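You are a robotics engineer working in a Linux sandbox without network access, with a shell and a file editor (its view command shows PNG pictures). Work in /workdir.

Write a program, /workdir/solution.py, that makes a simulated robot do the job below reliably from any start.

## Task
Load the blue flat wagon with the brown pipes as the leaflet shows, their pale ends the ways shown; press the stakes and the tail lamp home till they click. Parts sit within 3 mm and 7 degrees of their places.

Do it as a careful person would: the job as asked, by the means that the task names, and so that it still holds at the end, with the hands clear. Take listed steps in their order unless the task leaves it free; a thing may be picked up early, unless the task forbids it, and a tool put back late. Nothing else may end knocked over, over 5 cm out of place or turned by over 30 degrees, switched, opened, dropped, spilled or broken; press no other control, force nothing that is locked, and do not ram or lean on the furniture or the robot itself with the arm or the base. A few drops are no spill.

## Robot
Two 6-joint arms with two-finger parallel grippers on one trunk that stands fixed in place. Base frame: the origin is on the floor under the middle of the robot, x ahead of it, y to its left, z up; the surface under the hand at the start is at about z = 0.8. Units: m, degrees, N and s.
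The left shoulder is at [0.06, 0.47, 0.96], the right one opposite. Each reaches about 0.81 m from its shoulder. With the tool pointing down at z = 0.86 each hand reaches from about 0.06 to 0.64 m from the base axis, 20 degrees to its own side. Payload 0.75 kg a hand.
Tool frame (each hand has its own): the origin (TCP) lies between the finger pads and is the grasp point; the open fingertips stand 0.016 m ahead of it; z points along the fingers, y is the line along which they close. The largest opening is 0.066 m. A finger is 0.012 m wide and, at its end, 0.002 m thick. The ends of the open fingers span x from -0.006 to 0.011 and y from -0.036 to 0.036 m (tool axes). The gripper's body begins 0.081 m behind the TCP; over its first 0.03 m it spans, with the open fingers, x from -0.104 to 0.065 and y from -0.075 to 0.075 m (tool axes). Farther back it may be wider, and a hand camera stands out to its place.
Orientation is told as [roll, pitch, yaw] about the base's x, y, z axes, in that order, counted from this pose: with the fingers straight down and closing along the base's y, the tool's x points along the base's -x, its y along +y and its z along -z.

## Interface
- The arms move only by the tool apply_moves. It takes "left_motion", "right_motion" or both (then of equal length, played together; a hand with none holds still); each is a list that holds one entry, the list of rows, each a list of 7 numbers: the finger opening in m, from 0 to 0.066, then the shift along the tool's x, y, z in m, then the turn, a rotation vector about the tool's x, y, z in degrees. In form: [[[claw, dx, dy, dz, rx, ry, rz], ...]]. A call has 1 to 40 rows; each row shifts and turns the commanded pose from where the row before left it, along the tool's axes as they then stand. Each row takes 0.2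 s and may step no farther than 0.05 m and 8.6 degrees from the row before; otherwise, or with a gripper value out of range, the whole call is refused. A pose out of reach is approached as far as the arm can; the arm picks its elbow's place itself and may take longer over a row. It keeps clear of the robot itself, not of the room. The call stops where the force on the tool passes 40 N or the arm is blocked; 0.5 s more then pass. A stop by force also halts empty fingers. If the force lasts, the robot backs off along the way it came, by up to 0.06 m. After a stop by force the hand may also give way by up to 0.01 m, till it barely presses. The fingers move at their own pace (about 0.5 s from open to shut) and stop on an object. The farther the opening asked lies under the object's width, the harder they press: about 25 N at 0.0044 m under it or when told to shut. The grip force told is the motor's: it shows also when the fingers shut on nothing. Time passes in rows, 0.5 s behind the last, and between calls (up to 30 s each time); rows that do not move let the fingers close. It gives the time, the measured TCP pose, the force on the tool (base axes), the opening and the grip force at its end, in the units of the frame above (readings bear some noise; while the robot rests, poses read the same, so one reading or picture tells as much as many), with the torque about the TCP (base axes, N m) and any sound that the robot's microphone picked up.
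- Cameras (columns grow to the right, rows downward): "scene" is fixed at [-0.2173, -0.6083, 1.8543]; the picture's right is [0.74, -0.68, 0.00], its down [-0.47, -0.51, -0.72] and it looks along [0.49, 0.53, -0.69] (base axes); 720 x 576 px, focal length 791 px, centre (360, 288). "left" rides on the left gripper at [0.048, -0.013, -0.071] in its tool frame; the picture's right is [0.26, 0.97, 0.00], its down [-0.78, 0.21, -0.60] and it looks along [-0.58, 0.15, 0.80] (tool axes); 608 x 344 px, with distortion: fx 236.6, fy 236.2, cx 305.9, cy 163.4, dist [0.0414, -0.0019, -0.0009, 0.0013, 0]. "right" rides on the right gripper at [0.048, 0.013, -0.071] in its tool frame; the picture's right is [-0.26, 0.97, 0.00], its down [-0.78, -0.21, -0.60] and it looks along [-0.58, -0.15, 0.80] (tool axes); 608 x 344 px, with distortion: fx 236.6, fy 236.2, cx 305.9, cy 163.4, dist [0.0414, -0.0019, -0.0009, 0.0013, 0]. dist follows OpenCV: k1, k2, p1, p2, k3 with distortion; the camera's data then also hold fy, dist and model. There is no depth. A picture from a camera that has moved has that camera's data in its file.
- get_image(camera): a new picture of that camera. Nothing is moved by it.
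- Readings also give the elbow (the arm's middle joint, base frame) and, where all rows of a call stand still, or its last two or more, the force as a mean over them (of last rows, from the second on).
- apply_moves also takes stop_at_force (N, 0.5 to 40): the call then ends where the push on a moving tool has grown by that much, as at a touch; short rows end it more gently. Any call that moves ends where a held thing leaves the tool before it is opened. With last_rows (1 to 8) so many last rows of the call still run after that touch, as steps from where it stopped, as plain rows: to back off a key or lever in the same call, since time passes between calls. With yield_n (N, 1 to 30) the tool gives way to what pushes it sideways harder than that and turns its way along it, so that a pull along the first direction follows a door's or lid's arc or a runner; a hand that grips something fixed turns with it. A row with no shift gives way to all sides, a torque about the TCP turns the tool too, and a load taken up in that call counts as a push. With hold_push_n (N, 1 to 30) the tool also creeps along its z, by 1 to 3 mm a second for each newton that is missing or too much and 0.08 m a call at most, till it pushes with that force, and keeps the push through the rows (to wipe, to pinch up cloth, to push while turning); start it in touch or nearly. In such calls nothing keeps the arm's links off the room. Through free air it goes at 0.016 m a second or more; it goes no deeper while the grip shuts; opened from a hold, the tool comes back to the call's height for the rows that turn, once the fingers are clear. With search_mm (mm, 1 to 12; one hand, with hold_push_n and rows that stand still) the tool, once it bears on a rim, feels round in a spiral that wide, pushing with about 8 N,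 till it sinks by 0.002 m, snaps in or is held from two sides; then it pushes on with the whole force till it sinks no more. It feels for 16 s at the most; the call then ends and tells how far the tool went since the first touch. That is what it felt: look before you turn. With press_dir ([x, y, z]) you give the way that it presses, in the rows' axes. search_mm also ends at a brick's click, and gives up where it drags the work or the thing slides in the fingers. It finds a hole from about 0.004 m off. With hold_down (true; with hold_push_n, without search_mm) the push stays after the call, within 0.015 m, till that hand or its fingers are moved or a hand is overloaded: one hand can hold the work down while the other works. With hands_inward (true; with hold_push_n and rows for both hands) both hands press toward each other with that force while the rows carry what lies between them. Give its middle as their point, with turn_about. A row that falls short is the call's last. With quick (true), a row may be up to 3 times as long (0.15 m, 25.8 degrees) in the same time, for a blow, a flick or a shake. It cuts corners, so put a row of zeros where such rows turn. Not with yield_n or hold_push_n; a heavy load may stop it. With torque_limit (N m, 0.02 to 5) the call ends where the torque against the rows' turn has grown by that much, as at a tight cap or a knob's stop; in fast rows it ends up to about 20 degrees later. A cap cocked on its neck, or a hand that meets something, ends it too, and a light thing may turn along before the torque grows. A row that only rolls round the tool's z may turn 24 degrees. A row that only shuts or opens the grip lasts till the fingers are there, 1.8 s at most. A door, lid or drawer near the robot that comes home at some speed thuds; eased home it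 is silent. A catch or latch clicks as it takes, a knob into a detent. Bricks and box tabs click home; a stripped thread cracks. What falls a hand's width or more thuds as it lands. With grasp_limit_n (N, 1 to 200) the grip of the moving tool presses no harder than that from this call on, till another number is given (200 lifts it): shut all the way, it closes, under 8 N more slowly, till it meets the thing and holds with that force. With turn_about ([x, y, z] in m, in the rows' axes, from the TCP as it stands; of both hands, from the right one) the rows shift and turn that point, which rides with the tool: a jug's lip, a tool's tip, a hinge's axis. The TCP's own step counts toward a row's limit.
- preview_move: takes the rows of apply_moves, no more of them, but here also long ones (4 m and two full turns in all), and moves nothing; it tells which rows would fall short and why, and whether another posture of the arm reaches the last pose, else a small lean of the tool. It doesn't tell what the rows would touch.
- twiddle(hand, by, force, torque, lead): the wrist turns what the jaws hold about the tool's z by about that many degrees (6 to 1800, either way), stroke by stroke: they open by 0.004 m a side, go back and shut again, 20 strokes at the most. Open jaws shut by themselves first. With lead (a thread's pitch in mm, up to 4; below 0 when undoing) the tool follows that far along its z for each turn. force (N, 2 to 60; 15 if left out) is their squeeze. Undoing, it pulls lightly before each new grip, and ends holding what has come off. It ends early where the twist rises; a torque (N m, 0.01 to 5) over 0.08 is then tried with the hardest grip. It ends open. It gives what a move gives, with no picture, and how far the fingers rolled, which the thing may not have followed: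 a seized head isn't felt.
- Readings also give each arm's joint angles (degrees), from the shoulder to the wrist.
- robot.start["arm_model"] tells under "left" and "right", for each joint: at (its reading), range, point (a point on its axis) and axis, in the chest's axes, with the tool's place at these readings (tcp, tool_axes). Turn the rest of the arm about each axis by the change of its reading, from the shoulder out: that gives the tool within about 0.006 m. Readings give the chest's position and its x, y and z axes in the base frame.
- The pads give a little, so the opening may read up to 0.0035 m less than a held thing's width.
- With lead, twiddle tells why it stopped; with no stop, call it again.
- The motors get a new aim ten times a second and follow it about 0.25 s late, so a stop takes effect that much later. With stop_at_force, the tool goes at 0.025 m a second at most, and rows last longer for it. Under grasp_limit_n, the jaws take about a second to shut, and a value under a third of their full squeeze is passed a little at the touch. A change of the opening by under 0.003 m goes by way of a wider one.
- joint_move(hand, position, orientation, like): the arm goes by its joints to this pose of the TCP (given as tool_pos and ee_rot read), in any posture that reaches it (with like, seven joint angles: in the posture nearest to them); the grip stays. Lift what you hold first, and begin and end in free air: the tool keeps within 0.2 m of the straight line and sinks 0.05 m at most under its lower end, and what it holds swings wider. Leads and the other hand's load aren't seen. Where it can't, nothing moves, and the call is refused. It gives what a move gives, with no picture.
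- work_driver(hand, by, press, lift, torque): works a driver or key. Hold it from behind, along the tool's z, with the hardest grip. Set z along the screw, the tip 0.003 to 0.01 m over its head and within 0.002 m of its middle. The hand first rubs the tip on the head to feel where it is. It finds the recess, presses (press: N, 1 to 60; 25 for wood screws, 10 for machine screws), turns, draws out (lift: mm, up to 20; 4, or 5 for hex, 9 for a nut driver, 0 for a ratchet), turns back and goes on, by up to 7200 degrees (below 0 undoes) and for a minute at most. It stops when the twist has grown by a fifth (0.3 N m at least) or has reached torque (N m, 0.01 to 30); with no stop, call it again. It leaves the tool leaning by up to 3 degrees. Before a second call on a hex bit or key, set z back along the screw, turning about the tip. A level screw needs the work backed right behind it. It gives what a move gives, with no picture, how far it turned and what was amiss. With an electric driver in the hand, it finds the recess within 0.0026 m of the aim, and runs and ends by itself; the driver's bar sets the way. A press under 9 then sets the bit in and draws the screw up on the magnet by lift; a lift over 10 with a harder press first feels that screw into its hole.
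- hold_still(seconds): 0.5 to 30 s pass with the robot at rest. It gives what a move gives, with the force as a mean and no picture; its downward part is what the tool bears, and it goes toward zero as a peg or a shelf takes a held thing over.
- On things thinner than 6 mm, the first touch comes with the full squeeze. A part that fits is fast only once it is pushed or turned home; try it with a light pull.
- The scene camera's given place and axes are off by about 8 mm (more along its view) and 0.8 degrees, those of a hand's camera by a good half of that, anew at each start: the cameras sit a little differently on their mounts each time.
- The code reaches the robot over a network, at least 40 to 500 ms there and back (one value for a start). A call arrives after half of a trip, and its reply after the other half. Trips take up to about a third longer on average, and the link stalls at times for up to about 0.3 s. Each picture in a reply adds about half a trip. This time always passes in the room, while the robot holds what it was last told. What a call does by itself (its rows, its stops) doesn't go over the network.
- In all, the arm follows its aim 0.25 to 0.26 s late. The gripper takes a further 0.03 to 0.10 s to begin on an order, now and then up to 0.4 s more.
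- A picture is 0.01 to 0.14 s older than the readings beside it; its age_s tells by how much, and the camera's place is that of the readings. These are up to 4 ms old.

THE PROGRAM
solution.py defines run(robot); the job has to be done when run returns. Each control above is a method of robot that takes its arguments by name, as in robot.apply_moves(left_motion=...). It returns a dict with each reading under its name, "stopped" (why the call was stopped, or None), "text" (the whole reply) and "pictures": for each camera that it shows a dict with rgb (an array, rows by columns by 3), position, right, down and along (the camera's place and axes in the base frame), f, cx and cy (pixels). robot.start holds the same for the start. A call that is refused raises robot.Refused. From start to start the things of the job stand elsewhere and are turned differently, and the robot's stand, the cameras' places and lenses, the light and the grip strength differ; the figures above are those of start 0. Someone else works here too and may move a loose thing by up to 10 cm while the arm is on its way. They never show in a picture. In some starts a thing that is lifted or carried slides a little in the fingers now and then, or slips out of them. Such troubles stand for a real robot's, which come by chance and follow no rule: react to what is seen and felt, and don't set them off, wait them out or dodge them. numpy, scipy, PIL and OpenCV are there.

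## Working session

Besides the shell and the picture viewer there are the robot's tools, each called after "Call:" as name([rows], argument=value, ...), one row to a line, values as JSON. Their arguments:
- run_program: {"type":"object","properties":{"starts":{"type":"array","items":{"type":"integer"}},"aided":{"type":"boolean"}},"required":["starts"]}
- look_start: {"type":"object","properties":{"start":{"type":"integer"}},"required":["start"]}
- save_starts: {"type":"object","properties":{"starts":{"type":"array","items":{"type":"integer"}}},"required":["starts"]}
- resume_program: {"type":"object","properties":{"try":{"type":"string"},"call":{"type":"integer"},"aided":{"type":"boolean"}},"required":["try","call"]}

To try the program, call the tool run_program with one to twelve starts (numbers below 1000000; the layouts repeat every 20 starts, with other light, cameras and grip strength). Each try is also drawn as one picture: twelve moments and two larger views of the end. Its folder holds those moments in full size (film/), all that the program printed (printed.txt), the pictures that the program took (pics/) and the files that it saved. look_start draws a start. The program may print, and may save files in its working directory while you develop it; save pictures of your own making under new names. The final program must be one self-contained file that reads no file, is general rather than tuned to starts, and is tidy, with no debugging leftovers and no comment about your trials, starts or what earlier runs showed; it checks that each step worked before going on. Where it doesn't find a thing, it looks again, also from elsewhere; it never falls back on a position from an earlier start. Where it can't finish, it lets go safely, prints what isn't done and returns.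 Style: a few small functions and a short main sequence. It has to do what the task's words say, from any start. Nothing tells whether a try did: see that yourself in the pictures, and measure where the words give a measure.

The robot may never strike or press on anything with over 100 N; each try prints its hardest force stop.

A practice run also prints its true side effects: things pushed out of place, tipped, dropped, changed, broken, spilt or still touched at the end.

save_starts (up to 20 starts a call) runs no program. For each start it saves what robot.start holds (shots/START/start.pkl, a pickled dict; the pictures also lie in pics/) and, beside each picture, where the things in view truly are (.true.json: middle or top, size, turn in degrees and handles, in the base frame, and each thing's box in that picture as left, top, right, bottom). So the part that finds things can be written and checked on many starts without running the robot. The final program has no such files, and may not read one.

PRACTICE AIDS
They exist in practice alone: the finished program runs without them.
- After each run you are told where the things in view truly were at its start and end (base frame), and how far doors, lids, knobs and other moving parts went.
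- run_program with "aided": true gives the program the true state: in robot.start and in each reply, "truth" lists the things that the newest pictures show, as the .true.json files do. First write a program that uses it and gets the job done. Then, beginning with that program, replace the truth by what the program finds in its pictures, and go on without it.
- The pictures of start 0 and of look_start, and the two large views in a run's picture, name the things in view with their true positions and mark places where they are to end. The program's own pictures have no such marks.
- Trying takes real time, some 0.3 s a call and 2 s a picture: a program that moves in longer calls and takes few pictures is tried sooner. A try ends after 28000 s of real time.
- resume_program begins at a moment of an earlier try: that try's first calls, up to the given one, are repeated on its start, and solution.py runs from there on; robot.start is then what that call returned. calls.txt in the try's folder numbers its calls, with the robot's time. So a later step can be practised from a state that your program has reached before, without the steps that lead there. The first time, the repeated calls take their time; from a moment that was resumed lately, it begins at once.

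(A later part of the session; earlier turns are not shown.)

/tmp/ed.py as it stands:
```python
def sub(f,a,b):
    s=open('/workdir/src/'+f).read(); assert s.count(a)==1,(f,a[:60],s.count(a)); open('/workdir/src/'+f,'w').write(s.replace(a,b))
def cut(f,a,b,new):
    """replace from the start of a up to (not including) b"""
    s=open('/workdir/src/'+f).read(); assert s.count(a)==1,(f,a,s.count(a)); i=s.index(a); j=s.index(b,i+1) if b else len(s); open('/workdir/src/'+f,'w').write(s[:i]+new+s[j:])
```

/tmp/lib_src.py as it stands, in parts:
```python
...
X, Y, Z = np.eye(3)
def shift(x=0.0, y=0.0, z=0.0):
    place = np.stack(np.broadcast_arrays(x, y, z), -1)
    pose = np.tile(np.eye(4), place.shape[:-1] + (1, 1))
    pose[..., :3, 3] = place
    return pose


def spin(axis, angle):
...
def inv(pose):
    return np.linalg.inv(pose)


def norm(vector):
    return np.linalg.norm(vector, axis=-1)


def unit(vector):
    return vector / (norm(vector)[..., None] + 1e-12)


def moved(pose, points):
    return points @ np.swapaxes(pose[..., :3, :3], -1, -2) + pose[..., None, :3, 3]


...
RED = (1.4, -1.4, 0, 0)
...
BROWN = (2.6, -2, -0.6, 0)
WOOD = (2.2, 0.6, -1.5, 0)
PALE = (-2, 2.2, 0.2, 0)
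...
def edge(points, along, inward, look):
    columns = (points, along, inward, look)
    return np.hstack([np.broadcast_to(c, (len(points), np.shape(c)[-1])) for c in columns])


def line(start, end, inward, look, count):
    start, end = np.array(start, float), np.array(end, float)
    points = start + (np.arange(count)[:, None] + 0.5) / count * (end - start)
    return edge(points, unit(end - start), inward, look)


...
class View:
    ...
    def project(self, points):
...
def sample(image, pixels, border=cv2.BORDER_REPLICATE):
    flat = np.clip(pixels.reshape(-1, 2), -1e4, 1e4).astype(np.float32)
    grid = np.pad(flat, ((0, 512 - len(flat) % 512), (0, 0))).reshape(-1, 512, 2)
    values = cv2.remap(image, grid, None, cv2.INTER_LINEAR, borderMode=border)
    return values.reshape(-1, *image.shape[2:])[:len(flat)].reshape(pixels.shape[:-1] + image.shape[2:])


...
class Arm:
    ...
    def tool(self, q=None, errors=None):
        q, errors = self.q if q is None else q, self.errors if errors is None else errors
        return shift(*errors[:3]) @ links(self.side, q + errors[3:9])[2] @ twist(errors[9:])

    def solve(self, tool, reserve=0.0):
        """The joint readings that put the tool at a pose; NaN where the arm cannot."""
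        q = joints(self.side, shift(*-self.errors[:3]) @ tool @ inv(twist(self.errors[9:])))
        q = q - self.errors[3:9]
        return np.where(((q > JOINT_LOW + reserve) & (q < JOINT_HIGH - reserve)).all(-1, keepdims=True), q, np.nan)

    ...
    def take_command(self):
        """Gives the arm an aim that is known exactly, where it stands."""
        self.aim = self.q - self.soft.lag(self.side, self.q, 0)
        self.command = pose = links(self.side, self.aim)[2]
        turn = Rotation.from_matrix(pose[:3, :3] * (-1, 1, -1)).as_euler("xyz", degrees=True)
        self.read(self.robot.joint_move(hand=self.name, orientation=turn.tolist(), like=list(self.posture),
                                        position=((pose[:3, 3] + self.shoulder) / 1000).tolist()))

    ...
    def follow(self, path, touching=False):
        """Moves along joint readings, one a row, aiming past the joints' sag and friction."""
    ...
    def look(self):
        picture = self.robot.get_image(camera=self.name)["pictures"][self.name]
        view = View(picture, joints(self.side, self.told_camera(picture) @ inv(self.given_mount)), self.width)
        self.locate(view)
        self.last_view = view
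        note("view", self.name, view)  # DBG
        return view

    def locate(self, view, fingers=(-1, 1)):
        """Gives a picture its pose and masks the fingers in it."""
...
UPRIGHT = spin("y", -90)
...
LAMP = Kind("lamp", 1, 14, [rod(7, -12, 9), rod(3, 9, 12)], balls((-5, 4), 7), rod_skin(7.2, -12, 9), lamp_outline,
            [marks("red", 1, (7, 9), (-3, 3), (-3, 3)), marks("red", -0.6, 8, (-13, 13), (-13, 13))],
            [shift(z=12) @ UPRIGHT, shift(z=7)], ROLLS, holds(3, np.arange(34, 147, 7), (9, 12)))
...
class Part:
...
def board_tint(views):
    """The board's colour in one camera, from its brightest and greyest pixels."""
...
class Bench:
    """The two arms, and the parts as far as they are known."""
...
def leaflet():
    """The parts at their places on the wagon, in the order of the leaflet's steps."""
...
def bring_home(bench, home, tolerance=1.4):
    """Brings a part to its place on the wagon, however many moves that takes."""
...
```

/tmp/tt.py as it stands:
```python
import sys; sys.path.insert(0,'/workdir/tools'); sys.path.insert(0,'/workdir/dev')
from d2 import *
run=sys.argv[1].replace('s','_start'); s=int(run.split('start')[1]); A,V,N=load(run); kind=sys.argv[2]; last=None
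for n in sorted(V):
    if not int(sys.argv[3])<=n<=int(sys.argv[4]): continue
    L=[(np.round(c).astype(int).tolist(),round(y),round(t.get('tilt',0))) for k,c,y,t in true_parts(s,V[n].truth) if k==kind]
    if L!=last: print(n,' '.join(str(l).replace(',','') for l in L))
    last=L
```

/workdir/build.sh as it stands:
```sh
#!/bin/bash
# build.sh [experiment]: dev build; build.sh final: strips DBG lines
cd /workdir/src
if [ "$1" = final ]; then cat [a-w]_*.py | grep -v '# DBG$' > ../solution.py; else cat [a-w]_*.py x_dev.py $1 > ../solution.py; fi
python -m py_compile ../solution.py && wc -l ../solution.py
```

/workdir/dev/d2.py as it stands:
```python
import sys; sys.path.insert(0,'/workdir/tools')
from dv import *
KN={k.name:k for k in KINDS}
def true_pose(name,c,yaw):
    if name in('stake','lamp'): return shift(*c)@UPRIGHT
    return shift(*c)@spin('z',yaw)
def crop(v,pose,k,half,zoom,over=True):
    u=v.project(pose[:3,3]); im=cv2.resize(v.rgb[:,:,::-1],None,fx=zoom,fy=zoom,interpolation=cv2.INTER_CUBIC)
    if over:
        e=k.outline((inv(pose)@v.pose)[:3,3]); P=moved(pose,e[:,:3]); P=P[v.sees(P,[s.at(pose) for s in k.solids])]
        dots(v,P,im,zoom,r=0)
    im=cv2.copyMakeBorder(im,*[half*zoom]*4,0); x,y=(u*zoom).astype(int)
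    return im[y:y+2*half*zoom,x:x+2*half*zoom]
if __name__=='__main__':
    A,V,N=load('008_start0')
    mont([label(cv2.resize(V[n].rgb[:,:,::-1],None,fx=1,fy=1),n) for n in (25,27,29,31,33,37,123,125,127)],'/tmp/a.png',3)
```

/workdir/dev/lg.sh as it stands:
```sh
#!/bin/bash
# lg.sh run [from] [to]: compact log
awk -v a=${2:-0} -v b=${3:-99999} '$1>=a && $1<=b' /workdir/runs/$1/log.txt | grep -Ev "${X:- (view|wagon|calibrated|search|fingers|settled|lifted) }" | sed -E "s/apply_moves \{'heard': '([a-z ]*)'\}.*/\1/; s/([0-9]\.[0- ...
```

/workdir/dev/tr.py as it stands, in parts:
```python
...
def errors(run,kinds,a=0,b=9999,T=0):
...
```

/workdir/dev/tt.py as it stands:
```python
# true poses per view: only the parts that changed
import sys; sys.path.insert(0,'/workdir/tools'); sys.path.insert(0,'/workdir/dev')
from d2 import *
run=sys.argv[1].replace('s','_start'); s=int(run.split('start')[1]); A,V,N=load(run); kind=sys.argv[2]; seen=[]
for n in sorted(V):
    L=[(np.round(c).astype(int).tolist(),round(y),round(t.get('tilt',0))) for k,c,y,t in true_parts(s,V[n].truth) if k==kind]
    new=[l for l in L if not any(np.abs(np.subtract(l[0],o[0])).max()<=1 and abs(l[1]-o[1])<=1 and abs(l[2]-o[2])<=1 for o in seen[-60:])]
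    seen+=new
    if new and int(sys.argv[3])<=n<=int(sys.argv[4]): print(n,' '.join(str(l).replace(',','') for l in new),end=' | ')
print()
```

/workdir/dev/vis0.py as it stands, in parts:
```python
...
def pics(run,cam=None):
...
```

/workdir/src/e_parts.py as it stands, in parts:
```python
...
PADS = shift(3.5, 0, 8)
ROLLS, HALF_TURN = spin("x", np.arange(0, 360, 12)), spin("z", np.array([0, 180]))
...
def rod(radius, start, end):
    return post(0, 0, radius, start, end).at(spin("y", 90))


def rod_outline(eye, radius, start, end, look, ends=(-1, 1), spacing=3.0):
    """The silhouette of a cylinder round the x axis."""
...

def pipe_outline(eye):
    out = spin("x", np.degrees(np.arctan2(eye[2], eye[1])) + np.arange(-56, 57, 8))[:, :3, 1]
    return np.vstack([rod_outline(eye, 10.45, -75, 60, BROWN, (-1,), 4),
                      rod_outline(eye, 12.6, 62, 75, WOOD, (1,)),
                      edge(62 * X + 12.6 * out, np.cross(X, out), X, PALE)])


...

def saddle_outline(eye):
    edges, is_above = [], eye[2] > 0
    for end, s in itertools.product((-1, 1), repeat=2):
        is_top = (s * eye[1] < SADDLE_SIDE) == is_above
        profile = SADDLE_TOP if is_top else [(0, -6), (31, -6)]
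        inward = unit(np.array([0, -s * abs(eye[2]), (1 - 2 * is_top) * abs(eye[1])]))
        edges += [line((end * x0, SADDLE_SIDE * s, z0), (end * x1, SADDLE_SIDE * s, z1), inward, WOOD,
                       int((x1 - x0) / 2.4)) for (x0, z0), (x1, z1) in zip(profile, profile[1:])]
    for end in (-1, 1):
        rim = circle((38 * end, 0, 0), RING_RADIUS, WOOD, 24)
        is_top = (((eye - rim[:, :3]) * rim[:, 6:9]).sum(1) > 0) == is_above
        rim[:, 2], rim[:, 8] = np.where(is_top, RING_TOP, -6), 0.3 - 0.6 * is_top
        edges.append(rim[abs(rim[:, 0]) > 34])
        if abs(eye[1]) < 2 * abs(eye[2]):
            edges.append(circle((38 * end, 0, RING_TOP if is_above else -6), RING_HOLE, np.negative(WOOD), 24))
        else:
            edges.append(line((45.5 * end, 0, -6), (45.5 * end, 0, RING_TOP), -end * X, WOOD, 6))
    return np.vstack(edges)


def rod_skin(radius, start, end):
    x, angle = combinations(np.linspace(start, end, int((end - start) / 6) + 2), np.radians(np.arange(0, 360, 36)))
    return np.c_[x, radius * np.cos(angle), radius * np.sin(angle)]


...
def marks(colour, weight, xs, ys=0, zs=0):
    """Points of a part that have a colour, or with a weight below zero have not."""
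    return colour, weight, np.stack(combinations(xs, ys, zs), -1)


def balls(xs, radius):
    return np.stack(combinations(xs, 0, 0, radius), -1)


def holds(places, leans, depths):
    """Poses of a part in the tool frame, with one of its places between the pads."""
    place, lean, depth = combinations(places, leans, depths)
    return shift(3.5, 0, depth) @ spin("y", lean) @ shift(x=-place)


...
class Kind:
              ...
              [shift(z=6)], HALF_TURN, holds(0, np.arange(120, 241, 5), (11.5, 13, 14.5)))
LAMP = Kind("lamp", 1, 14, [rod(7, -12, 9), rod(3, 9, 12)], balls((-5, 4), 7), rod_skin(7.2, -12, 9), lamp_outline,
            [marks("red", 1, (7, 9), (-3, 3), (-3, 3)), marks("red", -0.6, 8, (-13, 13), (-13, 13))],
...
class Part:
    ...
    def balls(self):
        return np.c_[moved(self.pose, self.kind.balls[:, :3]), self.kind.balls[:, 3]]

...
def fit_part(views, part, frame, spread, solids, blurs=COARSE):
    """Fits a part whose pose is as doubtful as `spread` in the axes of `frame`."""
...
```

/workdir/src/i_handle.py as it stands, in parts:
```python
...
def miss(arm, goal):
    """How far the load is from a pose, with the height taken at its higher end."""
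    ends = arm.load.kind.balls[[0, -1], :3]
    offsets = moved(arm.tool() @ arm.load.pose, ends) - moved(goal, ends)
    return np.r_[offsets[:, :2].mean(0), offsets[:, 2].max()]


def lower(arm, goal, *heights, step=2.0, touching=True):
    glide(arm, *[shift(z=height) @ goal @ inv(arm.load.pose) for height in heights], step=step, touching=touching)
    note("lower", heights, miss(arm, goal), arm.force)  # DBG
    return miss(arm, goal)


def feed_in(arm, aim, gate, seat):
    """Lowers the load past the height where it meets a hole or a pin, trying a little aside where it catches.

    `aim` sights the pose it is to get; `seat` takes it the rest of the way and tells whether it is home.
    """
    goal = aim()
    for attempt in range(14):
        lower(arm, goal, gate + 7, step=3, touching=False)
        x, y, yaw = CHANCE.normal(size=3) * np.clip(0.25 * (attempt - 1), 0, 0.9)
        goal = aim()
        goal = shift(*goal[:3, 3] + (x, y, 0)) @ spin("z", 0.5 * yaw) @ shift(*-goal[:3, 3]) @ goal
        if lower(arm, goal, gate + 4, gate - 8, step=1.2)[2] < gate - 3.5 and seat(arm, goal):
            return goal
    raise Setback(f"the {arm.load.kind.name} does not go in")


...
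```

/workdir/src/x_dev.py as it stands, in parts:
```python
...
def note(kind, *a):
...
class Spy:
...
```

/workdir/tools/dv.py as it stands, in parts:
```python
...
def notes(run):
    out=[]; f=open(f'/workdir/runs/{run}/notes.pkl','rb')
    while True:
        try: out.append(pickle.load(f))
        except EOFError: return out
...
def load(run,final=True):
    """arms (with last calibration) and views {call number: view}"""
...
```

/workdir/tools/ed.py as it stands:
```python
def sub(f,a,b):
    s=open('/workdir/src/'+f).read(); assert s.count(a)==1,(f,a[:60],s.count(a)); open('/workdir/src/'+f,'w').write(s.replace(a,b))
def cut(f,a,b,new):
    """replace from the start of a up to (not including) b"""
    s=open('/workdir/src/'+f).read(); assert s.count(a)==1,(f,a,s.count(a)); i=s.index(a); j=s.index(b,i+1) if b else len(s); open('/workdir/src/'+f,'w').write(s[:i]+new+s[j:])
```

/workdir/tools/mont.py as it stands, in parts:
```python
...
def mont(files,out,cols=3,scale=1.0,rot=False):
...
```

Call:
run_program(starts=[108,113], aided=true)

```text
start 108: the program ran to its end; ended at 496 s after 144 calls; force stops 0; side effects: pw lamp is still touched; picture: runs/029_start108/film.png
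truly, at the start (base frame, m): brown pipe middle [0.38, -0.03, 0.83], turned -90.0 degrees; brown pipe middle [0.427, -0.03, 0.83], turned -90.0 degrees; wooden saddle middle [0.479, 0.26, 0.82], turned -160.0 degrees; wooden saddle middle [0.628, 0.191, 0.82], turned -149.0 degrees; brown pipe middle [0.474, -0.03, 0.83], turned -90.0 degrees; brown pipe middle [0.521, -0.03, 0.83], turned -90.0 degrees; wooden saddle middle [0.398, 0.214, 0.82], turned -46.0 degrees; wooden saddle middle [0.388, 0.083, 0.82], turned -108.0 degrees; brown pipe middle [0.568, -0.03, 0.83], turned -90.0 degrees; brown pipe middle [0.615, -0.03, 0.83], turned -90.0 degrees; yellow stake middle [0.4, 0.425, 0.854], turned -90.0 degrees; yellow stake middle [0.4, 0.379, 0.854], turned -90.0 degrees; yellow stake middle [0.4, 0.333, 0.854], turned -90.0 degrees; yellow stake middle [0.4, 0.287, 0.854], turned -90.0 degrees; red tail lamp middle [0.38, 0.518, 0.826], turned 18.0 degrees; signal arm middle [0.661, -0.058, 1.0], turned to -0.0 degrees (shut 0.0, open 45.0)
truly, at the end (base frame, m): brown pipe middle [0.38, -0.03, 0.83], turned -90.0 degrees; brown pipe middle [0.427, -0.03, 0.83], turned -90.0 degrees; wooden saddle middle [0.479, 0.26, 0.82], turned -160.0 degrees; wooden saddle middle [0.628, 0.191, 0.82], turned -149.0 degrees; brown pipe middle [0.474, -0.03, 0.83], turned -90.0 degrees; brown pipe middle [0.521, -0.03, 0.83], turned -90.0 degrees; wooden saddle middle [0.398, 0.214, 0.82], turned -46.0 degrees; wooden saddle middle [0.388, 0.083, 0.82], turned -108.0 degrees; brown pipe middle [0.568, -0.03, 0.83], turned -90.0 degrees; brown pipe middle [0.615, -0.03, 0.83], turned -90.0 degrees; yellow stake middle [0.4, 0.425, 0.854], turned -90.0 degrees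; yellow stake middle [0.4, 0.379, 0.854], turned -90.0 degrees; yellow stake middle [0.4, 0.333, 0.854], turned -90.0 degrees; yellow stake middle [0.4, 0.287, 0.854], turned -90.0 degrees; red tail lamp middle [0.543, 0.1, 0.896], turned -30.0 degrees; blue flat wagon second wheelset middle [0.541, 0.168, 0.837], turned to -169.6 degrees (shut 0.0, open 360.0)
truly, parts that move: signal arm turns from 0 (shut) to 45 (open) degrees: -0 at the start, -0 to -0 on the way, -0 at the end; blue flat wagon second wheelset turns from 0 (shut) to 360 (open) degrees: 0 at the start, -169.7 to 0 on the way, -169.6 at the end
0 0 [-0.6 -0.6 12. ] [ 0.4  3.1 -9. ] [ 0.6  6.8 -0.5] 6 False stopped in row 2 (right hand): it sank and bears again, or is held from two sides; the commanded pose is now the measured one
2 0 [ 1.7 -1.9  8. ] [  6.1   3.7 -21. ] [  6.8   6.1 -16.5] 7 False stopped in row 2 (right hand): it sank and bears again, or is held from two sides; the commanded pose is now the measured one
0 2 [-0.2  1.2  7.9] [ -1.1   0.8 -45.7] [ -1.3   0.8 -45.3] 23 False None
-2 0 [-2.8  0.1  9.6] [ -3.3  -2.5 -46. ] [ -3.6  -2.5 -45.8] 22 False None
0 -2 [ 1.1 -4.3  8.2] [  1.   -5.9 -46.1] [  0.7  -5.7 -45.8] 22 False None
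2.2 2.2 [1.2 2.3 9.6] [  0.1   2.1 -46. ] [ -0.2   2.2 -45.5] 22 False None
-2.2 2.2 [-3.6  1.   6.7] [ -4.2  -1.9 -45.5] [ -4.   -1.1 -44.7] 9 False stopped in row 2 (right hand): it sank and bears again, or is held from two sides; the commanded pose is now the measured one
-2.2 -2.2 [-3.4 -3.1  6. ] [ -4.1  -4.7 -45.6] [ -4.6  -4.7 -45.3] 22 False None
2.2 -2.2 [ 1.  -4.   5.8] [  1.3  -4.4 -45.8] [  1.4  -4.5 -45.4] 22 False None
0 0 [-0.  -0.7  9.2] [ -1.8  -0.6 -45.9] [ -2.1  -0.6 -45.5] 22 False None

start 113: the program ran to its end; ended at 491 s after 149 calls; force stops 0; side effects: pw lamp is still touched; picture: runs/029_start113/film.png
truly, at the start (base frame, m): brown pipe middle [0.38, -0.13, 0.83], turned -90.0 degrees; brown pipe middle [0.427, -0.13, 0.83], turned -90.0 degrees; wooden saddle middle [0.453, 0.143, 0.82], turned 67.0 degrees; wooden saddle middle [0.414, 0.08, 0.82], turned -90.0 degrees; brown pipe middle [0.474, -0.13, 0.83], turned -90.0 degrees; brown pipe middle [0.521, -0.13, 0.83], turned -90.0 degrees; wooden saddle middle [0.39, 0.017, 0.82], turned 99.0 degrees; wooden saddle middle [0.414, -0.016, 0.82], turned -90.0 degrees; brown pipe middle [0.635, 0.044, 0.825], turned 74.0 degrees; brown pipe middle [0.629, -0.153, 0.825], turned -35.0 degrees; yellow stake middle [0.4, 0.325, 0.854], turned -90.0 degrees; yellow stake middle [0.4, 0.279, 0.854], turned -90.0 degrees; yellow stake middle [0.4, 0.233, 0.854], turned -90.0 degrees; yellow stake middle [0.4, 0.187, 0.854], turned -90.0 degrees; red tail lamp middle [0.409, 0.423, 0.826], turned -15.0 degrees; blue flat wagon middle [0.542, 0.096, 0.855], turned -90.0 degrees
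truly, at the end (base frame, m): brown pipe middle [0.38, -0.129, 0.83], turned -90.0 degrees; brown pipe middle [0.427, -0.129, 0.83], turned -90.0 degrees; wooden saddle middle [0.453, 0.144, 0.82], turned 67.0 degrees; wooden saddle middle [0.414, 0.081, 0.82], turned -90.0 degrees; wooden saddle middle [0.39, 0.018, 0.82], turned 99.0 degrees; wooden saddle middle [0.414, -0.015, 0.82], turned -90.0 degrees; brown pipe middle [0.636, 0.045, 0.825], turned 74.0 degrees; brown pipe middle [0.63, -0.152, 0.825], turned -35.0 degrees; yellow stake middle [0.4, 0.326, 0.854], turned -90.0 degrees; yellow stake middle [0.4, 0.28, 0.854], turned -90.0 degrees; yellow stake middle [0.4, 0.234, 0.854], turned -90.0 degrees; yellow stake middle [0.4, 0.188, 0.854], turned -90.0 degrees; red tail lamp middle [0.547, 0.005, 0.894], turned -47.0 degrees; blue flat wagon second wheelset middle [0.542, 0.077, 0.837], turned to -213.8 degrees (shut 0.0, open 360.0); blue flat wagon middle [0.544, 0.143, 0.86], turned -92.0 degrees; signal lever middle [0.665, -0.096, 0.851], turned to -0.0 degrees (shut 0.0, open 45.0)
truly, parts that move: signal arm turns from 0 (shut) to 45 (open) degrees: -0 at the start, -0 to -0 on the way, -0 at the end; blue flat wagon second wheelset turns from 0 (shut) to 360 (open) degrees: 0 at the start, -214 to 0 on the way, -213.8 at the end; signal lever turns from 0 (shut) to 45 (open) degrees: -0 at the start, -0 to -0 on the way, -0 at the end
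0 0 [ 0.3  0.1 12.3] [ 4.5  3.6 -8.5] [ 4.9  4.8 -6.5] 6 False stopped in row 2 (right hand): it sank and bears again, or is held from two sides; the commanded pose is now the measured one
2 0 [ 2.3  0.4 12.6] [  4.2   7.7 -20.7] [  4.2   7.6 -19.9] 7 False stopped in row 2 (right hand): it sank and bears again, or is held from two sides; the commanded pose is now the measured one
0 2 [ 0.8  2.4 12.6] [  8.7  10.  -46.8] [  9.6  10.8 -45.5] 23 False None
-2 0 [-1.4 -1.4 10.3] [  1.4  12.5 -44.9] [  0.7  12.  -44.1] 22 False None
0 -2 [ 0.2 -2.6 10. ] [  5.1   0.9 -45.6] [  5.    0.6 -45.3] 22 False None
2.2 2.2 [ 1.8  2.6 12.9] [  2.7  12.9 -46.4] [  2.7  12.6 -46. ] 22 False None
-2.2 2.2 [-1.8  2.4 10.8] [ -3.1  13.5 -44.6] [ -3.6  13.1 -44.4] 22 False None
-2.2 -2.2 [-3.2 -1.2 12.1] [  5.1  11.1 -47.2] [  4.8  11.  -46.8] 22 False None
2.2 -2.2 [ 2.5 -3.3 10.6] [  5.5  13.2 -47. ] [  5.5  12.8 -46.5] 20 False None
0 0 [ 0.3 -0.7 11.9] [  3.5   7.4 -47. ] [  3.    8.  -46.4] 22 False None
```

```bash
cd /workdir && cat > dev/l2.py <<'E'
import sys,glob,re; sys.path.insert(0,'/workdir/tools'); sys.path.insert(0,'/workdir/dev')
from d2 import *
def lamp_cases(pats):
    for d in sorted(sum((glob.glob(f'/workdir/runs/{p}_start*') for p in pats),[])):
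        run=d.split('/')[-1]; N=notes(run); on=False; o=None
        for r in N:
            if r[0]=='plan':
                on=r[1]=='lamp' and r[4]
                if on: o=dict(run=run,arm=r[2],low=[],ov=[],vs={})
            elif on:
                if r[0]=='follow': o['q']=r[4]
                if r[0]=='lower': o['low'].append((r[1],r[2],o['q']))
                if r[0]=='overlay' and r[2]=='lamp' and r[4] is not None: o['ov'].append(r)
                if r[0]=='view': o['vs'][r[2]['n']]=r[2]
                if r[0]=='reply' and 'snap' in str(r[2]): on=False; yield o
if __name__=='__main__':
  for o in lamp_cases(sys.argv[1:]):
    r=o['ov'][-1]; v=o['vs'][r[1]]; eye=v['pose'][:3,3]-r[3][:3,3]; e=unit(eye[:2]); L=[l for l in o['low'] if l[0]==(-1,)][-1]; m=L[1]
    st=[l[1] for l in o['low'] if len(l[0])==2]
    print(o['run'],o['arm'][0],len(st),'elev',round(np.degrees(np.arcsin(unit(eye)[2]))),'home',m.round(1),'to eye %.1f side %.1f'%(m[:2]@e,np.cross(np.r_[e,0],m)[2]),'entry',st[-1].round(1),'stuck z',np.round(np.mean([s[2] for s in st[:-1]] or [0]),1))
E
python dev/l2.py 019 026 028
```

```text
026_start82 r 6 elev 11 home [0.4 0.3 1.5] to eye -0.5 side -0.0 entry [-0.4 -0.5  2. ] stuck z 8.3Traceback (most recent call last):
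  File "/workdir/dev/l2.py", line 18, in <module>
    r=o['ov'][-1]; v=o['vs'][r[1]]; eye=v['pose'][:3,3]-r[3][:3,3]; e=unit(eye[:2]); L=[l for l in o['low'] if l[0]==(-1,)][-1]; m=L[1]
                                                                                       ~~~~~~~~~~~~~~~~~~~~~~~~~~~~~~~~~~~~^^^^
IndexError: list index out of range
```

```bash
cd /workdir && sed -i 's/L=\[l for l in o\[.low.\] if l\[0\]==(-1,)\]\[-1\]/L=([l for l in o["low"] if l[0]==(-1,)] or o["low"])[-1]/' dev/l2.py && python dev/l2.py 019 026 028 | tail -n +2; python - <<'E'
import sys; sys.path.insert(0,'/workdir/tools'); sys.path.insert(0,'/workdir/dev')
from d2 import *
A,V,N=load('029_start113'); O=[r for r in N if r[0]=='overlay' and r[2]=='lamp' and r[4] is not None][0]; v=V[O[1]]
A2,V2,N2=load('028_start107'); v2=V2[426]
A3,V3,N3=load('028_start114'); v3=V3[511]
mont([cv2.resize(x.rgb[:200,150:450,::-1],None,fx=1.7,fy=1.7,interpolation=cv2.INTER_CUBIC) for x in (v,v2,v3)],'/tmp/a.png',3)
E
```

```text
026_start88 l 10 elev 80 home [-0.6 -2.7 20. ] to eye 0.4 side 2.7 entry [-0.  -0.7  9.1] stuck z 9.6
026_start89 r 1 elev 18 home [-0.6 -0.2  1.5] to eye 0.4 side -0.4 entry [-0.6 -0.2  1.5] stuck z 0.0
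026_start92 r 1 elev 30 home [0.1 1.3 6.7] to eye -1.1 side -0.8 entry [0.1 1.3 6.7] stuck z 0.0
026_start94 l 3 elev 80 home [2.8 2.3 2.9] to eye 2.5 side -2.7 entry [-2.2  1.2  6.2] stuck z 8.0
028_start100 r 5 elev 16 home [ 0.6 -0.3  0.3] to eye -0.2 side 0.7 entry [0.2 0.2 5.4] stuck z 5.5
028_start101 r 2 elev 33 home [0.9 1.  2.9] to eye -1.3 side 0.0 entry [-0.9 -0.   2.8] stuck z 9.4
028_start106 r 1 elev 31 home [-0.3  1.1  0.6] to eye -0.6 side -0.9 entry [-0.5  1.3  7.5] stuck z 0.0
028_start107 r 5 elev 6 home [-0.3  0.7  2.7] to eye -0.6 side -0.3 entry [-0.3  0.7  2.7] stuck z 7.9
028_start112 r 1 elev 35 home [-0.4  0.7  6.8] to eye -0.3 side -0.8 entry [-0.4  0.7  6.8] stuck z 0.0
028_start113 r 1 elev 26 home [-1.   1.   2.1] to eye 0.2 side -1.4 entry [-1.1  1.   2.4] stuck z 0.0
028_start114 r 10 elev 31 home [-0.1  1.3  2.2] to eye -0.9 side -1.0 entry [-0.5  0.5  3.9] stuck z 9.0
```

View /tmp/a.png

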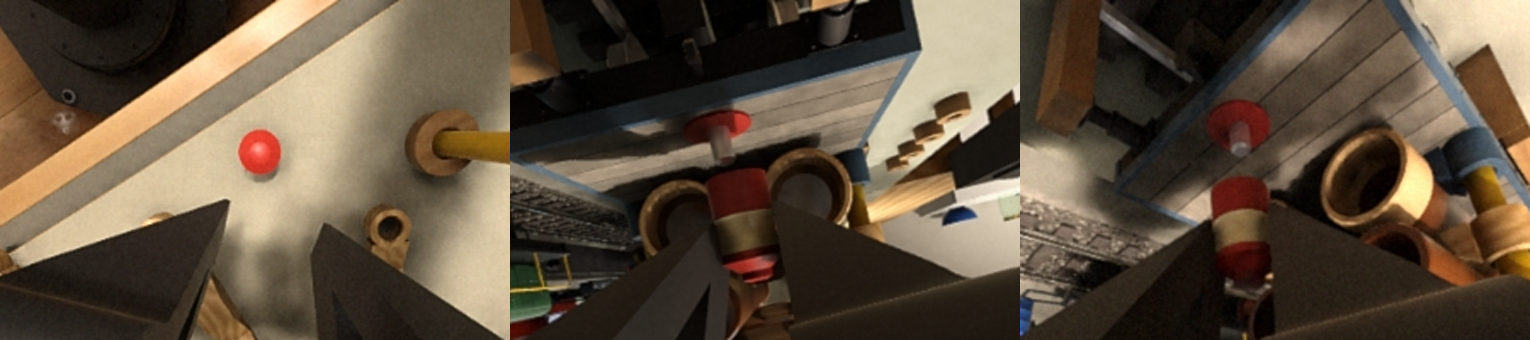

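```bash
cd /workdir && python - <<'E'
import sys; sys.path.insert(0,'/workdir/tools')
from ed import *
f='i_handle.py'
sub(f,'''def feed_in(''','''def rub(arm, goal, height):
    """Rubs the load in widening circles over what it has caught on, so that it drops in where it can."""
    radii, angles = np.linspace(0.5, 3, 60), np.linspace(0, 1440, 60)
    offsets = shift(*(radii[:, None] * spin("z", angles)[:, :3, 0] + height * Z).T)
    arm.follow(arm.solve(offsets @ goal @ inv(arm.load.pose)), touching=True)
    note("rub", miss(arm, goal), arm.force)  # DBG
    return lower(arm, goal, height)


def feed_in(''')
E
cat > dev/mkres.py <<'E'
# mkres.py run call : constants that restore the arms' calibration, for resume experiments
import sys; sys.path.insert(0,'/workdir/tools'); sys.path.insert(0,'/workdir/dev')
from d2 import *
out={}
for run in sys.argv[1:]:
    A,V,N=load(run); s=int(run.split('start')[1])
    out[tuple(np.round(A['left'].mount[:3,3],3).tolist())]={h:dict(errors=A[h].errors.tolist(),mount=A[h].mount.tolist(),tint=board_tint([v for n,v in V.items() if v.arm==h and n<60]).tolist()) for h in A}
print('CAL =',list(out.values())[0])
print('''
def resumed(robot):
    robot.start = dict(robot.start); pics = {}
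    for name in ("left", "right"):
        r = robot.get_image(camera=name); pics.update(r["pictures"])
    robot.start.update(r); robot.start["pictures"] = pics
    bench = Bench(robot)
    for arm in bench.arms:
        for k, v in CAL[arm.name].items(): setattr(arm, k, np.array(v))
        arm.take_command(); arm.look()
    return bench
''')
E
cat > /tmp/exp.py <<'E'
class Done(Exception): pass
def feed_in(arm, aim, gate, seat):
    goal = aim()
    for k, (x, y) in enumerate([(0, 0), (0, 0), (1.5, 0), (0, 1.5), (-1.5, 0), (0, -1.5), (1.5, 1.5), (-1.5, 1.5), (-1.5, -1.5), (1.5, -1.5), (-2.5, 0), (0, 2.5), (2.5, 0), (0, -2.5)]):
        lower(arm, goal, gate + 7, step=3, touching=False)
        goal = aim()
        a = lower(arm, shift(x, y) @ goal, gate + 4, gate - 0.5, step=1.2) + (x, y, 0)
        b = lower(arm, shift(x, y) @ goal, gate - 8, step=1.2) + (x, y, 0)
        c = rub(arm, shift(x, y) @ goal, gate - 8) + (x, y, 0) if b[2] > gate - 3.5 else b
        print(x, y, a.round(1), b.round(1), c.round(1), arm.has_clicked, flush=True)
        if arm.has_clicked: raise Done
    raise Done
def run(robot):
    robot = Spy(robot)
    bench, steps = resumed(robot), leaflet()
    bench.loaded = steps[:-1]; bench.loose = [Part(LAMP, shift(*LAMP_AT, 12) @ UPRIGHT)]
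    try: bring_home(bench, steps[-1])
    except Done: pass
E
(python dev/mkres.py 028_start108; echo "LAMP_AT = (-131.8, -31.3)"; cat /tmp/exp.py) > src/y_res.py; ./build.sh y_res.py; sed -n '474,478p' runs/028_start108/calls.txt | cut -c1-100
```

```text
1881 ../solution.py
474 1086.6 s apply_moves
475 1090.2 s apply_moves
476 1090.4 s get_image
477 1095.9 s apply_moves
478 1102.3 s apply_moves
```

Call:
resume_program(try="028_start108", call=476, aided=true)

```text
start 108: the program crashed; ended at 1614 s after 200 calls; force stops 1, the hardest at 40 N; side effects: none; picture: runs/030_start108/film.png
truly, at the start (base frame, m): brown pipe middle [0.38, -0.03, 0.83], turned -90.0 degrees; brown pipe middle [0.427, -0.03, 0.83], turned -90.0 degrees; wooden saddle middle [0.479, 0.26, 0.82], turned -160.0 degrees; wooden saddle middle [0.628, 0.191, 0.82], turned -149.0 degrees; brown pipe middle [0.474, -0.03, 0.83], turned -90.0 degrees; brown pipe middle [0.521, -0.03, 0.83], turned -90.0 degrees; wooden saddle middle [0.398, 0.214, 0.82], turned -46.0 degrees; wooden saddle middle [0.388, 0.083, 0.82], turned -108.0 degrees; brown pipe middle [0.568, -0.03, 0.83], turned -90.0 degrees; brown pipe middle [0.615, -0.03, 0.83], turned -90.0 degrees; yellow stake middle [0.4, 0.425, 0.854], turned -90.0 degrees; yellow stake middle [0.4, 0.379, 0.854], turned -90.0 degrees; yellow stake middle [0.4, 0.333, 0.854], turned -90.0 degrees; yellow stake middle [0.4, 0.287, 0.854], turned -90.0 degrees; red tail lamp middle [0.38, 0.518, 0.826], turned 18.0 degrees; signal arm middle [0.661, -0.058, 1.0], turned to -0.0 degrees (shut 0.0, open 45.0)
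truly, at the end (base frame, m): brown pipe middle [0.561, 0.198, 0.881], turned -90.0 degrees; brown pipe middle [0.524, 0.199, 0.881], turned -90.0 degrees; wooden saddle middle [0.542, 0.239, 0.925], turned -90.0 degrees; wooden saddle middle [0.542, 0.239, 0.898], turned -90.0 degrees; brown pipe middle [0.561, 0.198, 0.908], turned 90.0 degrees; brown pipe middle [0.523, 0.199, 0.908], turned 90.0 degrees; wooden saddle middle [0.542, 0.155, 0.925], turned -90.0 degrees; wooden saddle middle [0.542, 0.155, 0.898], turned -90.0 degrees; brown pipe middle [0.56, 0.198, 0.935], turned -90.0 degrees; brown pipe middle [0.523, 0.198, 0.935], turned -90.0 degrees; yellow stake middle [0.504, 0.239, 0.906], turned -114.0 degrees; yellow stake middle [0.58, 0.239, 0.906], turned -66.0 degrees; yellow stake middle [0.504, 0.155, 0.906], turned -113.0 degrees; yellow stake middle [0.58, 0.155, 0.906], turned -102.0 degrees; blue flat wagon middle [0.542, 0.198, 0.855], turned -90.0 degrees; pipe loading board middle [0.498, 0.321, 0.831], turned -90.0 degrees
truly, parts that move: signal arm turns from 0 (shut) to 45 (open) degrees: -0 at the start, -0 to -0 on the way, -0 at the end; green locomotive second wheelset turns from 0 (shut) to 360 (open) degrees: -0 at the start, -0 to -0 on the way, -0 at the end; signal lever turns from 0 (shut) to 45 (open) degrees: -0 at the start, -0 to -0 on the way, -0 at the end; blue flat wagon second wheelset turns from 0 (shut) to 360 (open) degrees: -2.7 at the start, -12.9 to 0.8 on the way, -8.9 at the end
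0 0 [ 0.4 -1.3  9.2] [1.6 0.3 9.1] [1.  0.9 9.2] False
0 0 [ 0.5 -1.6  9. ] [ 1.1 -0.3  8.6] [ 1.  -0.2  2.7] False
1.5 0 [2.4 0.6 9.1] [3.1 1.9 8.9] [1.6 1.1 4.1] False
0 1.5 [-1.2  2.3 11.6] [ 0.4  3.5 10. ] [1.4 1.2 4.3] False
-1.5 0 [-2.3  0.   9.3] [-0.   1.   8.6] [ 0.5 -1.   4.8] False
0 -1.5 [-0.1 -2.  10.5] [-0.7 -0.4  5.6] [-0.7 -0.4  5.6] False
1.5 1.5 [0.5 1.8 9. ] [1.9 1.9 7.9] [2.4 1.1 5.8] False
-1.5 1.5 [-1.5  1.4 10.4] [-0.   1.8  8.7] [1.6 1.2 6.3] False
Setback: the lamp does not sit right in the fingers.
Setback: the fingers did not get the lamp.
Setback: the fingers did not get the lamp.
Setback: the fingers did not get the lamp.
Setback: the fingers did not get the lamp.
Setback: the right arm was stopped (stopped in row 26 (right hand): the force on the tool passed its limit at 40 N (the readings are from after the stop); the commanded pose is now the measured one).
Setback: the fingers did not get the lamp.
Setback: the place is out of reach.
Setback: the fingers did not get the lamp.
Traceback (most recent call last):
  File "solution.py", line 1880, in run
    try: bring_home(bench, steps[-1])
         ~~~~~~~~~~^^^^^^^^^^^^^^^^^^
  File "solution.py", line 1791, in bring_home
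    make_move(bench, plan(bench, [top] if top.pose[2, 3] > top.kind.rests[0][2, 3] + 6 else parts, home))
                     ~~~~^^^^^^^^^^^^^^^^^^^^^^^^^^^^^^^^^^^^^^^^^^^^^^^^^^^^^^^^^^^^^^^^^^^^^^^^^^^^^^^
  File "solution.py", line 1369, in plan
    raise Setback(f"no {kind.name} can be brought to its place")
<run_path>.Setback: no lamp can be brought to its place
```

```bash
cd /workdir && grep -E " (inhand|local) " runs/030_start108/log.txt | cut -c1-100 | sed 's/0\.\([0-9]\)/.\1/g' | awk 'NR<6||NR>12' | head -14; X=" (view|wagon|local|calibrated|slide|rolls|reply|propped|spot|inhand) " W=130 dev/lg.sh 030_start108 55 135 | head -40; python dev/tt.py 030s108 lamp 50 200
```

```text
16 1121 inhand [-.14 -1.46 .13] .56 22.43 1.43 slid [-.98 1.16 5.59] .57 24.42 11.52
16 1121 local [.40 .72 -.20 -.17 -.04 -.40] 147.43 .46
18 1123 inhand [-.24 -1.32 .18] .57 22.86 1.86 slid [-1.25 1.68 6.13] .58 25.05 12.15
18 1123 local [.56 .97 -.27 -.19 -.11 -.43] 144.82 .45
25 1145 inhand [-.22 -1.18 .19] .55 21.85 9.85 slid [.90 -4.13 -3.45] .56 23.96 11.06
53 1236 inhand [-.54 -.48 .30] .42 17.83 5.23 slid [.33 8.85 35.31] .51 21.80 8.90
53 1236 local [.89 -.02 -.22 -.24 -.07 -.39] 136.83 .47
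57 1243 inhand [-1.03 -.06 .22] .42 17.59 4.99 slid [.20 8.95 34.82] .51 22.03 9.13
57 1243 local [.57 .15 -.14 -.23 -.11 -.59] 129.04 .44
64 1265 inhand [-.45 -.49 .29] .40 17.00 4.40 slid [.69 8.50 36.40] .50 21.47 8.57
64 1265 local [.92 .32 -.53 -.24 -.08 -.53] 127.63 .46
71 1287 inhand [.54 -.33 -.02] .27 11.40 -1.50 slid [3.05 6.76 45.92] .48 2.09 7.49
78 1309 local [.43 -.70 -.65 -.28 .20 -.35] 189.09 .56
93 1353 local [.34 -.13 -.91 -.33 .18 -.30] 189.59 .56
55 lower [3.1] [-.65 1.14 5.64] [-4.7 -5.2 3.6]
56 lower [18.1] [-.78 -.16 17.8] [.7 -.5 -3.5]
58 lower [15.1 10.6] [-1.04 .31 8.99] [-.6 -.4 1.8]
59 lower [3.1] [.4 .37 7.85] [-5.3 -5.9 6.4]
61 rub [2.04 .67 5.36] [-7.8 -10.7 2.5]
62 lower [3.1] [.87 -.42 5.82] [8.6 9.1 -1.2]
63 lower [18.1] [-.17 -.9 16.94] [7.1 8.6 -.9]
65 lower [15.1 10.6] [-.04 -.13 10.35] [-.1 -.6 2]
66 lower [3.1] [1.45 .26 8.66] [-6.5 -6.7 2.7]
68 rub [3.64 .03 5.94] [-7.6 -10 1.8]
69 lower [3.1] [3.06 -.31 6.25] [8.5 8.4 -1.7]
70 lower [18.1] [.15 .23 21.07] [1.1 3 -2.5]
75 SETBACK the lamp does not sit right in the fingers
78 inspect left lamp [-1.16 .34 .16] [-.21 .28 -0] .72 .81
78 plan lamp right 8.01 True [3.56 0 -.83] [-1.16 -98.66 64.56] [0 -99 64.4] [0 1 0]
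82 before lamp [-.88 -1.66 -.02] .3 .84
87 gripped 4.5 [.15 .38 -.44] [-.5 -2.2 1.2]
90 SETBACK the fingers did not get the lamp
93 inspect left lamp [-1.23 .28 .16] [-.41 .04 -0] .71 .81
93 plan lamp right 8.67 True [3.56 0 .83] [-1.23 -98.72 64.56] [0 -99 64.4] [-0 1 -0]
97 before lamp [-.13 -2.64 -.38] .26 .81
105 gripped 4.5 [-.2 -1.01 -1.49] [3.9 3.4 0]
108 SETBACK the fingers did not get the lamp
111 inspect left lamp [-1.34 .43 .18] [-.47 .19 -0] .71 .81
111 plan lamp right 10.53 True [3.56 0 -.83] [-1.34 -98.57 64.58] [0 -99 64.4] [0 1 0]
115 before lamp [-1.48 -1.7 -.05] .3 .84
122 blocked 4.2 [-3 -4.6 .2]
125 SETBACK the fingers did not get the lamp
128 inspect left lamp [-1.27 .45 .16] [-.5 .23 -0] .71 .81
128 plan lamp right 11.17 True [3.56 0 .83] [-1.27 -98.55 64.56] [0 -99 64.4] [-0 1 -0]
132 before lamp [-.79 -2.83 -.55] .28 .79
53 ([2 -96 79] -44 25) | 64 ([2 -98 78] -44 27) | 71 ([3 -96 83] -44 33) | 78 ([69 -134 7] 73 89) | 
```

```bash
cd /workdir && python dev/tt.py 030s108 lamp 0 56; python dev/tt.py 028s108 lamp 486 530; python dev/tt.py 028s113 lamp 490 655;  python dev/tt.py 028s114 lamp 478 515; python - <<'E'
import sys; sys.path.insert(0,'/workdir/tools'); sys.path.insert(0,'/workdir/dev')
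from d2 import *
A,V,N=load('028_start107'); O=[r for r in N if r[0]=='overlay' and r[2]=='lamp' and r[4] is not None][0]; v=V[O[1]]; v.pose=v.pose0; P=O[3]
eye=(inv(P)@v.pose)[:3,3]; side=unit(np.cross(X,eye)); print(eye.round(1))
x,s=np.meshgrid(np.arange(-16,16,.05),np.arange(-10,10,.05)); im=sample(v.rgb,v.project(moved(P,(x[...,None]*X+s[...,None]*side).reshape(-1,3)))).reshape(*x.shape,3)[:,:,::-1].copy()
im=np.uint8(np.clip(255*(im/200.)**.6,0,255))
for k in range(-16,16,2): cv2.line(im,((k+16)*20,0),((k+16)*20,8 if k%4 else 16),(0,255,0)); 
for k in range(-10,10,1): cv2.line(im,(0,(k+10)*20),(8 if k%5 else 16,(k+10)*20),(0,255,0))
cv2.imwrite('/tmp/a.png',im)
E
```

```text
4 ([-132 -32 12] -43 0) | 16 ([1 -100 88] -44 1) | 18 ([2 -97 82] -44 1) | 25 ([3 -97 86] -44 1) | 32 ([3 -99 87] -44 10) | 39 ([3 -98 84] -43 25) | 46 ([1 -98 82] -43 20) | 53 ([2 -96 79] -44 25) | 
488 ([1 -97 88] -43 0) | 490 ([1 -96 81] -44 1) | 493 ([3 -98 89] -44 1) | 508 ([3 -95 87] -43 0) | 517 ([4 -97 87] -44 1) | 520 ([1 -97 83] -43 3) | 523 ([4 -98 84] -43 3) | 526 ([1 -95 83] -43 5) | 529 ([4 -98 80] -43 5) | 
492 ([1 -100 86] -28 1) | 494 ([3 -98 84] -28 1) | 497 ([2 -97 81] -28 1) | 509 ([3 -100 84] -28 1) | 512 ([2 -99 81] -28 1) | 518 ([5 -100 82] -28 1) | 533 ([2 -101 81] -27 1) | 543 ([-172 -7 12] -28 0) | 562 ([-1 -96 85] 36 12) | 564 ([-2 -99 78] 36 13) | 571 ([-2 -98 79] 37 17) | 577 ([-3 -98 82] 37 17) | 580 ([-3 -100 79] 36 17) | 583 ([-1 -99 82] 37 17) | 586 ([-1 -100 80] 36 17) | 589 ([-1 -100 83] 36 14) | 592 ([-2 -99 80] 36 14) | 595 ([-2 -100 80] 37 7) | 598 ([-4 -97 77] 36 8) | 605 ([-2 -100 79] 35 10) | 612 ([-1 -101 78] 37 12) | 630 ([-172 2 12] -35 0) | 651 ([0 -100 90] -46 0) | 653 ([2 -99 79] -46 1) | 
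482 ([1 -100 85] 145 0) | 484 ([0 -98 83] 144 1) | 487 ([1 -101 80] 144 1) | 493 ([2 -98 82] 145 1) | 499 ([3 -101 81] 145 0) | 511 ([3 -100 85] 145 1) | 
[ 9.1 18.2 91.5]
```

View /tmp/a.png

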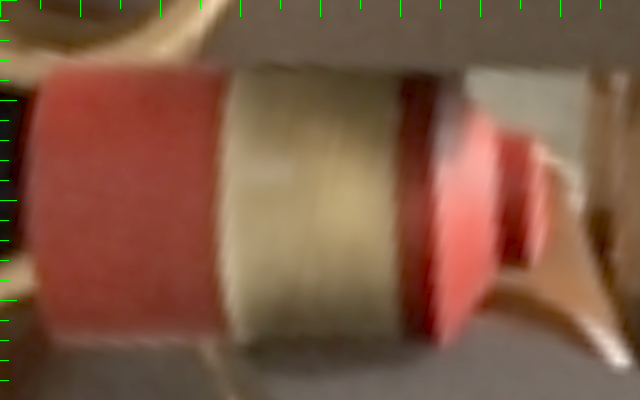

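```bash
cd /workdir && python - <<'E'
import sys; sys.path.insert(0,'/workdir/tools')
from ed import *
f='e_parts.py'
cut(f,'def pipe_outline(','def saddle_outline(','''def rod_seam(eye, radius, x, inward, look):
    """The side of a ring round the x axis that faces the eye."""
    out = spin("x", np.degrees(np.arctan2(eye[2], eye[1])) + np.arange(-56, 57, 8))[:, :3, 1]
    return edge(x * X + radius * out, np.cross(X, out), inward, look)


def pipe_outline(eye):
    return np.vstack([rod_outline(eye, 10.45, -75, 60, BROWN, (-1,), 4),
                      rod_outline(eye, 12.6, 62, 75, WOOD, (1,)), rod_seam(eye, 12.6, 62, X, PALE)])


def lamp_outline(eye):
    edges = [rod_outline(eye, 6.85, -12, -3, RED, (-1,), 1.5), rod_outline(eye, 6.85, 5, 7, RED, (1,), 1.5)]
    if abs(eye[0]) < 2.5 * norm(eye[1:]):
        edges += [rod_seam(eye, 6.9, -3, -X, RED), rod_seam(eye, 6.9, 5, X, RED)]
    if eye[0] < 0.6 * norm(eye[1:]):
        edges.append(rod_outline(eye, 3.2, 10, 12, RED, (1,), 1.5))
    return np.vstack(edges)


''')
cut(f,'LAMP = Kind(','KINDS = ','''LAMP = Kind("lamp", 1, 14, [rod(7, -12, 7), rod(5.5, 7, 9), rod(3.5, 9, 12)], balls((-5, 4), 7), rod_skin(7, -12, 7),
            lamp_outline, [marks("red", 1, (7, 9), (-3, 3), (-3, 3)), marks("red", -0.6, 8, (-13, 13), (-13, 13))],
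            [shift(z=12) @ UPRIGHT, shift(z=7)], ROLLS, holds(-1, np.arange(34, 147, 7), (8, 10.5)))
''')
E
cat > dev/l3.py <<'E'
# refit held lamps with the present model: shift in the pads, tilt against truth, offset of the lamp from where the pin turned out to be
import sys; sys.path.insert(0,'/workdir/tools'); sys.path.insert(0,'/workdir/dev')
from d2 import *
for a in sys.argv[1:]:
    run,n=a.split(':'); run=run.replace('s','_start'); n=int(n); A,V,N=load(run,False); O={r[1]:r for r in N if r[0]=='overlay'}; v=V[n]; arm=A[v.arm]; old=O[n][3]
    arm.locate(v,[arm.side]); v.pose=v.pose0; tool=v.pose@inv(arm.mount); P=tool@PADS; res=[]
    for turn in (0,-10,10,-22,22,-35,35):
        f=fit_part([v],Part(LAMP,P@spin('y',turn)@inv(P)@old@shift(x=1)),P,(2,.3,2,.4,4,.4),[]); res.append(f)
    f=max(res,key=lambda f:f.merit); e=unit(v.pose[:3,3]-old[:3,3]); d=(moved(f.pose,-12*X[None])-moved(old,-12*X[None]))[0]
    t=[t for t in v.truth if 'lamp' in t['name']][0]
    print(a,'share %.2f sup %.0f thin %.2f'%(f.share,f.support,f.thinning),'bottom moved',d.round(1),'toward eye %.1f'%(d@e),'tilt %.1f true %d'%(np.degrees(np.arccos(f.pose[2,0])),t['tilt']),'sd',np.sqrt(np.diag(f.covariance))[[0,2,4]].round(2))
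E
python dev/l3.py 028s113:533 028s113:653 028s113:586 028s108:529 028s108:493 028s114:511 028s106:480 028s107:426 028s112:460 028s100:666 028s101:486; python - <<'E'
import sys,glob; sys.path.insert(0,'/workdir/tools'); sys.path.insert(0,'/workdir/dev')
from d2 import *
from collections import defaultdict
C=defaultdict(list)
for d in sorted(glob.glob('/workdir/runs/028_start*')):
    k=None
    for r in notes(d.split('/')[-1]):
        if r[0]=='plan': k=r[1] if r[4] and r[1]!='pipe' else None; k and C[k].append(0)
        if k and r[0]=='lower' and len(r[1])==2 and r[1][0]>14: C[k][-1]+=1
for k in C: print(k,C[k])
E
```

```text
028s113:533 share 0.67 sup 46 thin 0.11 bottom moved [ 2.6  2.  -2.5] toward eye -4.0 tilt 0.8 true 1 sd [0.22 0.49 0.81]
028s113:653 share 0.68 sup 41 thin 0.05 bottom moved [ 2.2  1.6 -2.4] toward eye -3.5 tilt 2.9 true 1 sd [0.16 0.49 0.8 ]
028s113:586 share 0.64 sup 15 thin 0.47 bottom moved [ 1.4  2.7 -0.1] toward eye -0.5 tilt 9.5 true 17 sd [0.54 1.04 0.66]
028s108:529 share 0.64 sup 47 thin 0.43 bottom moved [ 2.6  2.1 -2. ] toward eye -3.7 tilt 5.2 true 5 sd [0.15 0.63 1.34]
028s108:493 share 0.64 sup 43 thin 0.52 bottom moved [ 3.2  2.7 -1.5] toward eye -4.5 tilt 0.5 true 1 sd [0.27 0.53 0.97]
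028s114:511 share 0.72 sup 34 thin 0.16 bottom moved [ 0.8  0.8 -1.1] toward eye -1.6 tilt 0.7 true 1 sd [0.06 0.62 0.71]
028s106:480 share 0.71 sup 39 thin 0.07 bottom moved [ 0.5  0.5 -0.4] toward eye -0.9 tilt 1.4 true 1 sd [0.17 0.65 0.75]
028s107:426 share 0.66 sup 42 thin 0.16 bottom moved [ 0.  -1.8 -1.5] toward eye 1.7 tilt 8.4 true 1 sd [0.13 0.47 1.18]
028s112:460 share 0.70 sup 36 thin 0.10 bottom moved [ 0.4  0.6 -0.8] toward eye -1.0 tilt 0.9 true 1 sd [0.14 0.7  0.73]
028s100:666 share 0.59 sup 39 thin 0.12 bottom moved [ 0.5  0.7 -0. ] toward eye -0.9 tilt 3.2 true 10 sd [0.07 0.57 0.92]
028s101:486 share 0.70 sup 37 thin 0.39 bottom moved [ 0.7  0.9 -1.1] toward eye -1.5 tilt 1.3 true 1 sd [0.12 0.52 0.62]
stake [1, 1, 1, 1, 1, 6, 1, 2, 1, 2, 1, 1, 1, 1, 1, 1, 1, 1, 1, 1, 1, 1, 1, 1, 1, 1, 1, 1, 1, 1, 1, 1]
saddle [1, 1, 1, 1, 1, 1, 1, 1, 1, 1, 1, 0, 1, 1, 1, 1, 1, 1, 1, 1, 1, 1, 1, 0, 1, 1, 4, 1, 1, 1, 1, 1, 1, 0, 1]
lamp [5, 2, 1, 5, 14, 1, 14, 14, 1, 10]
```

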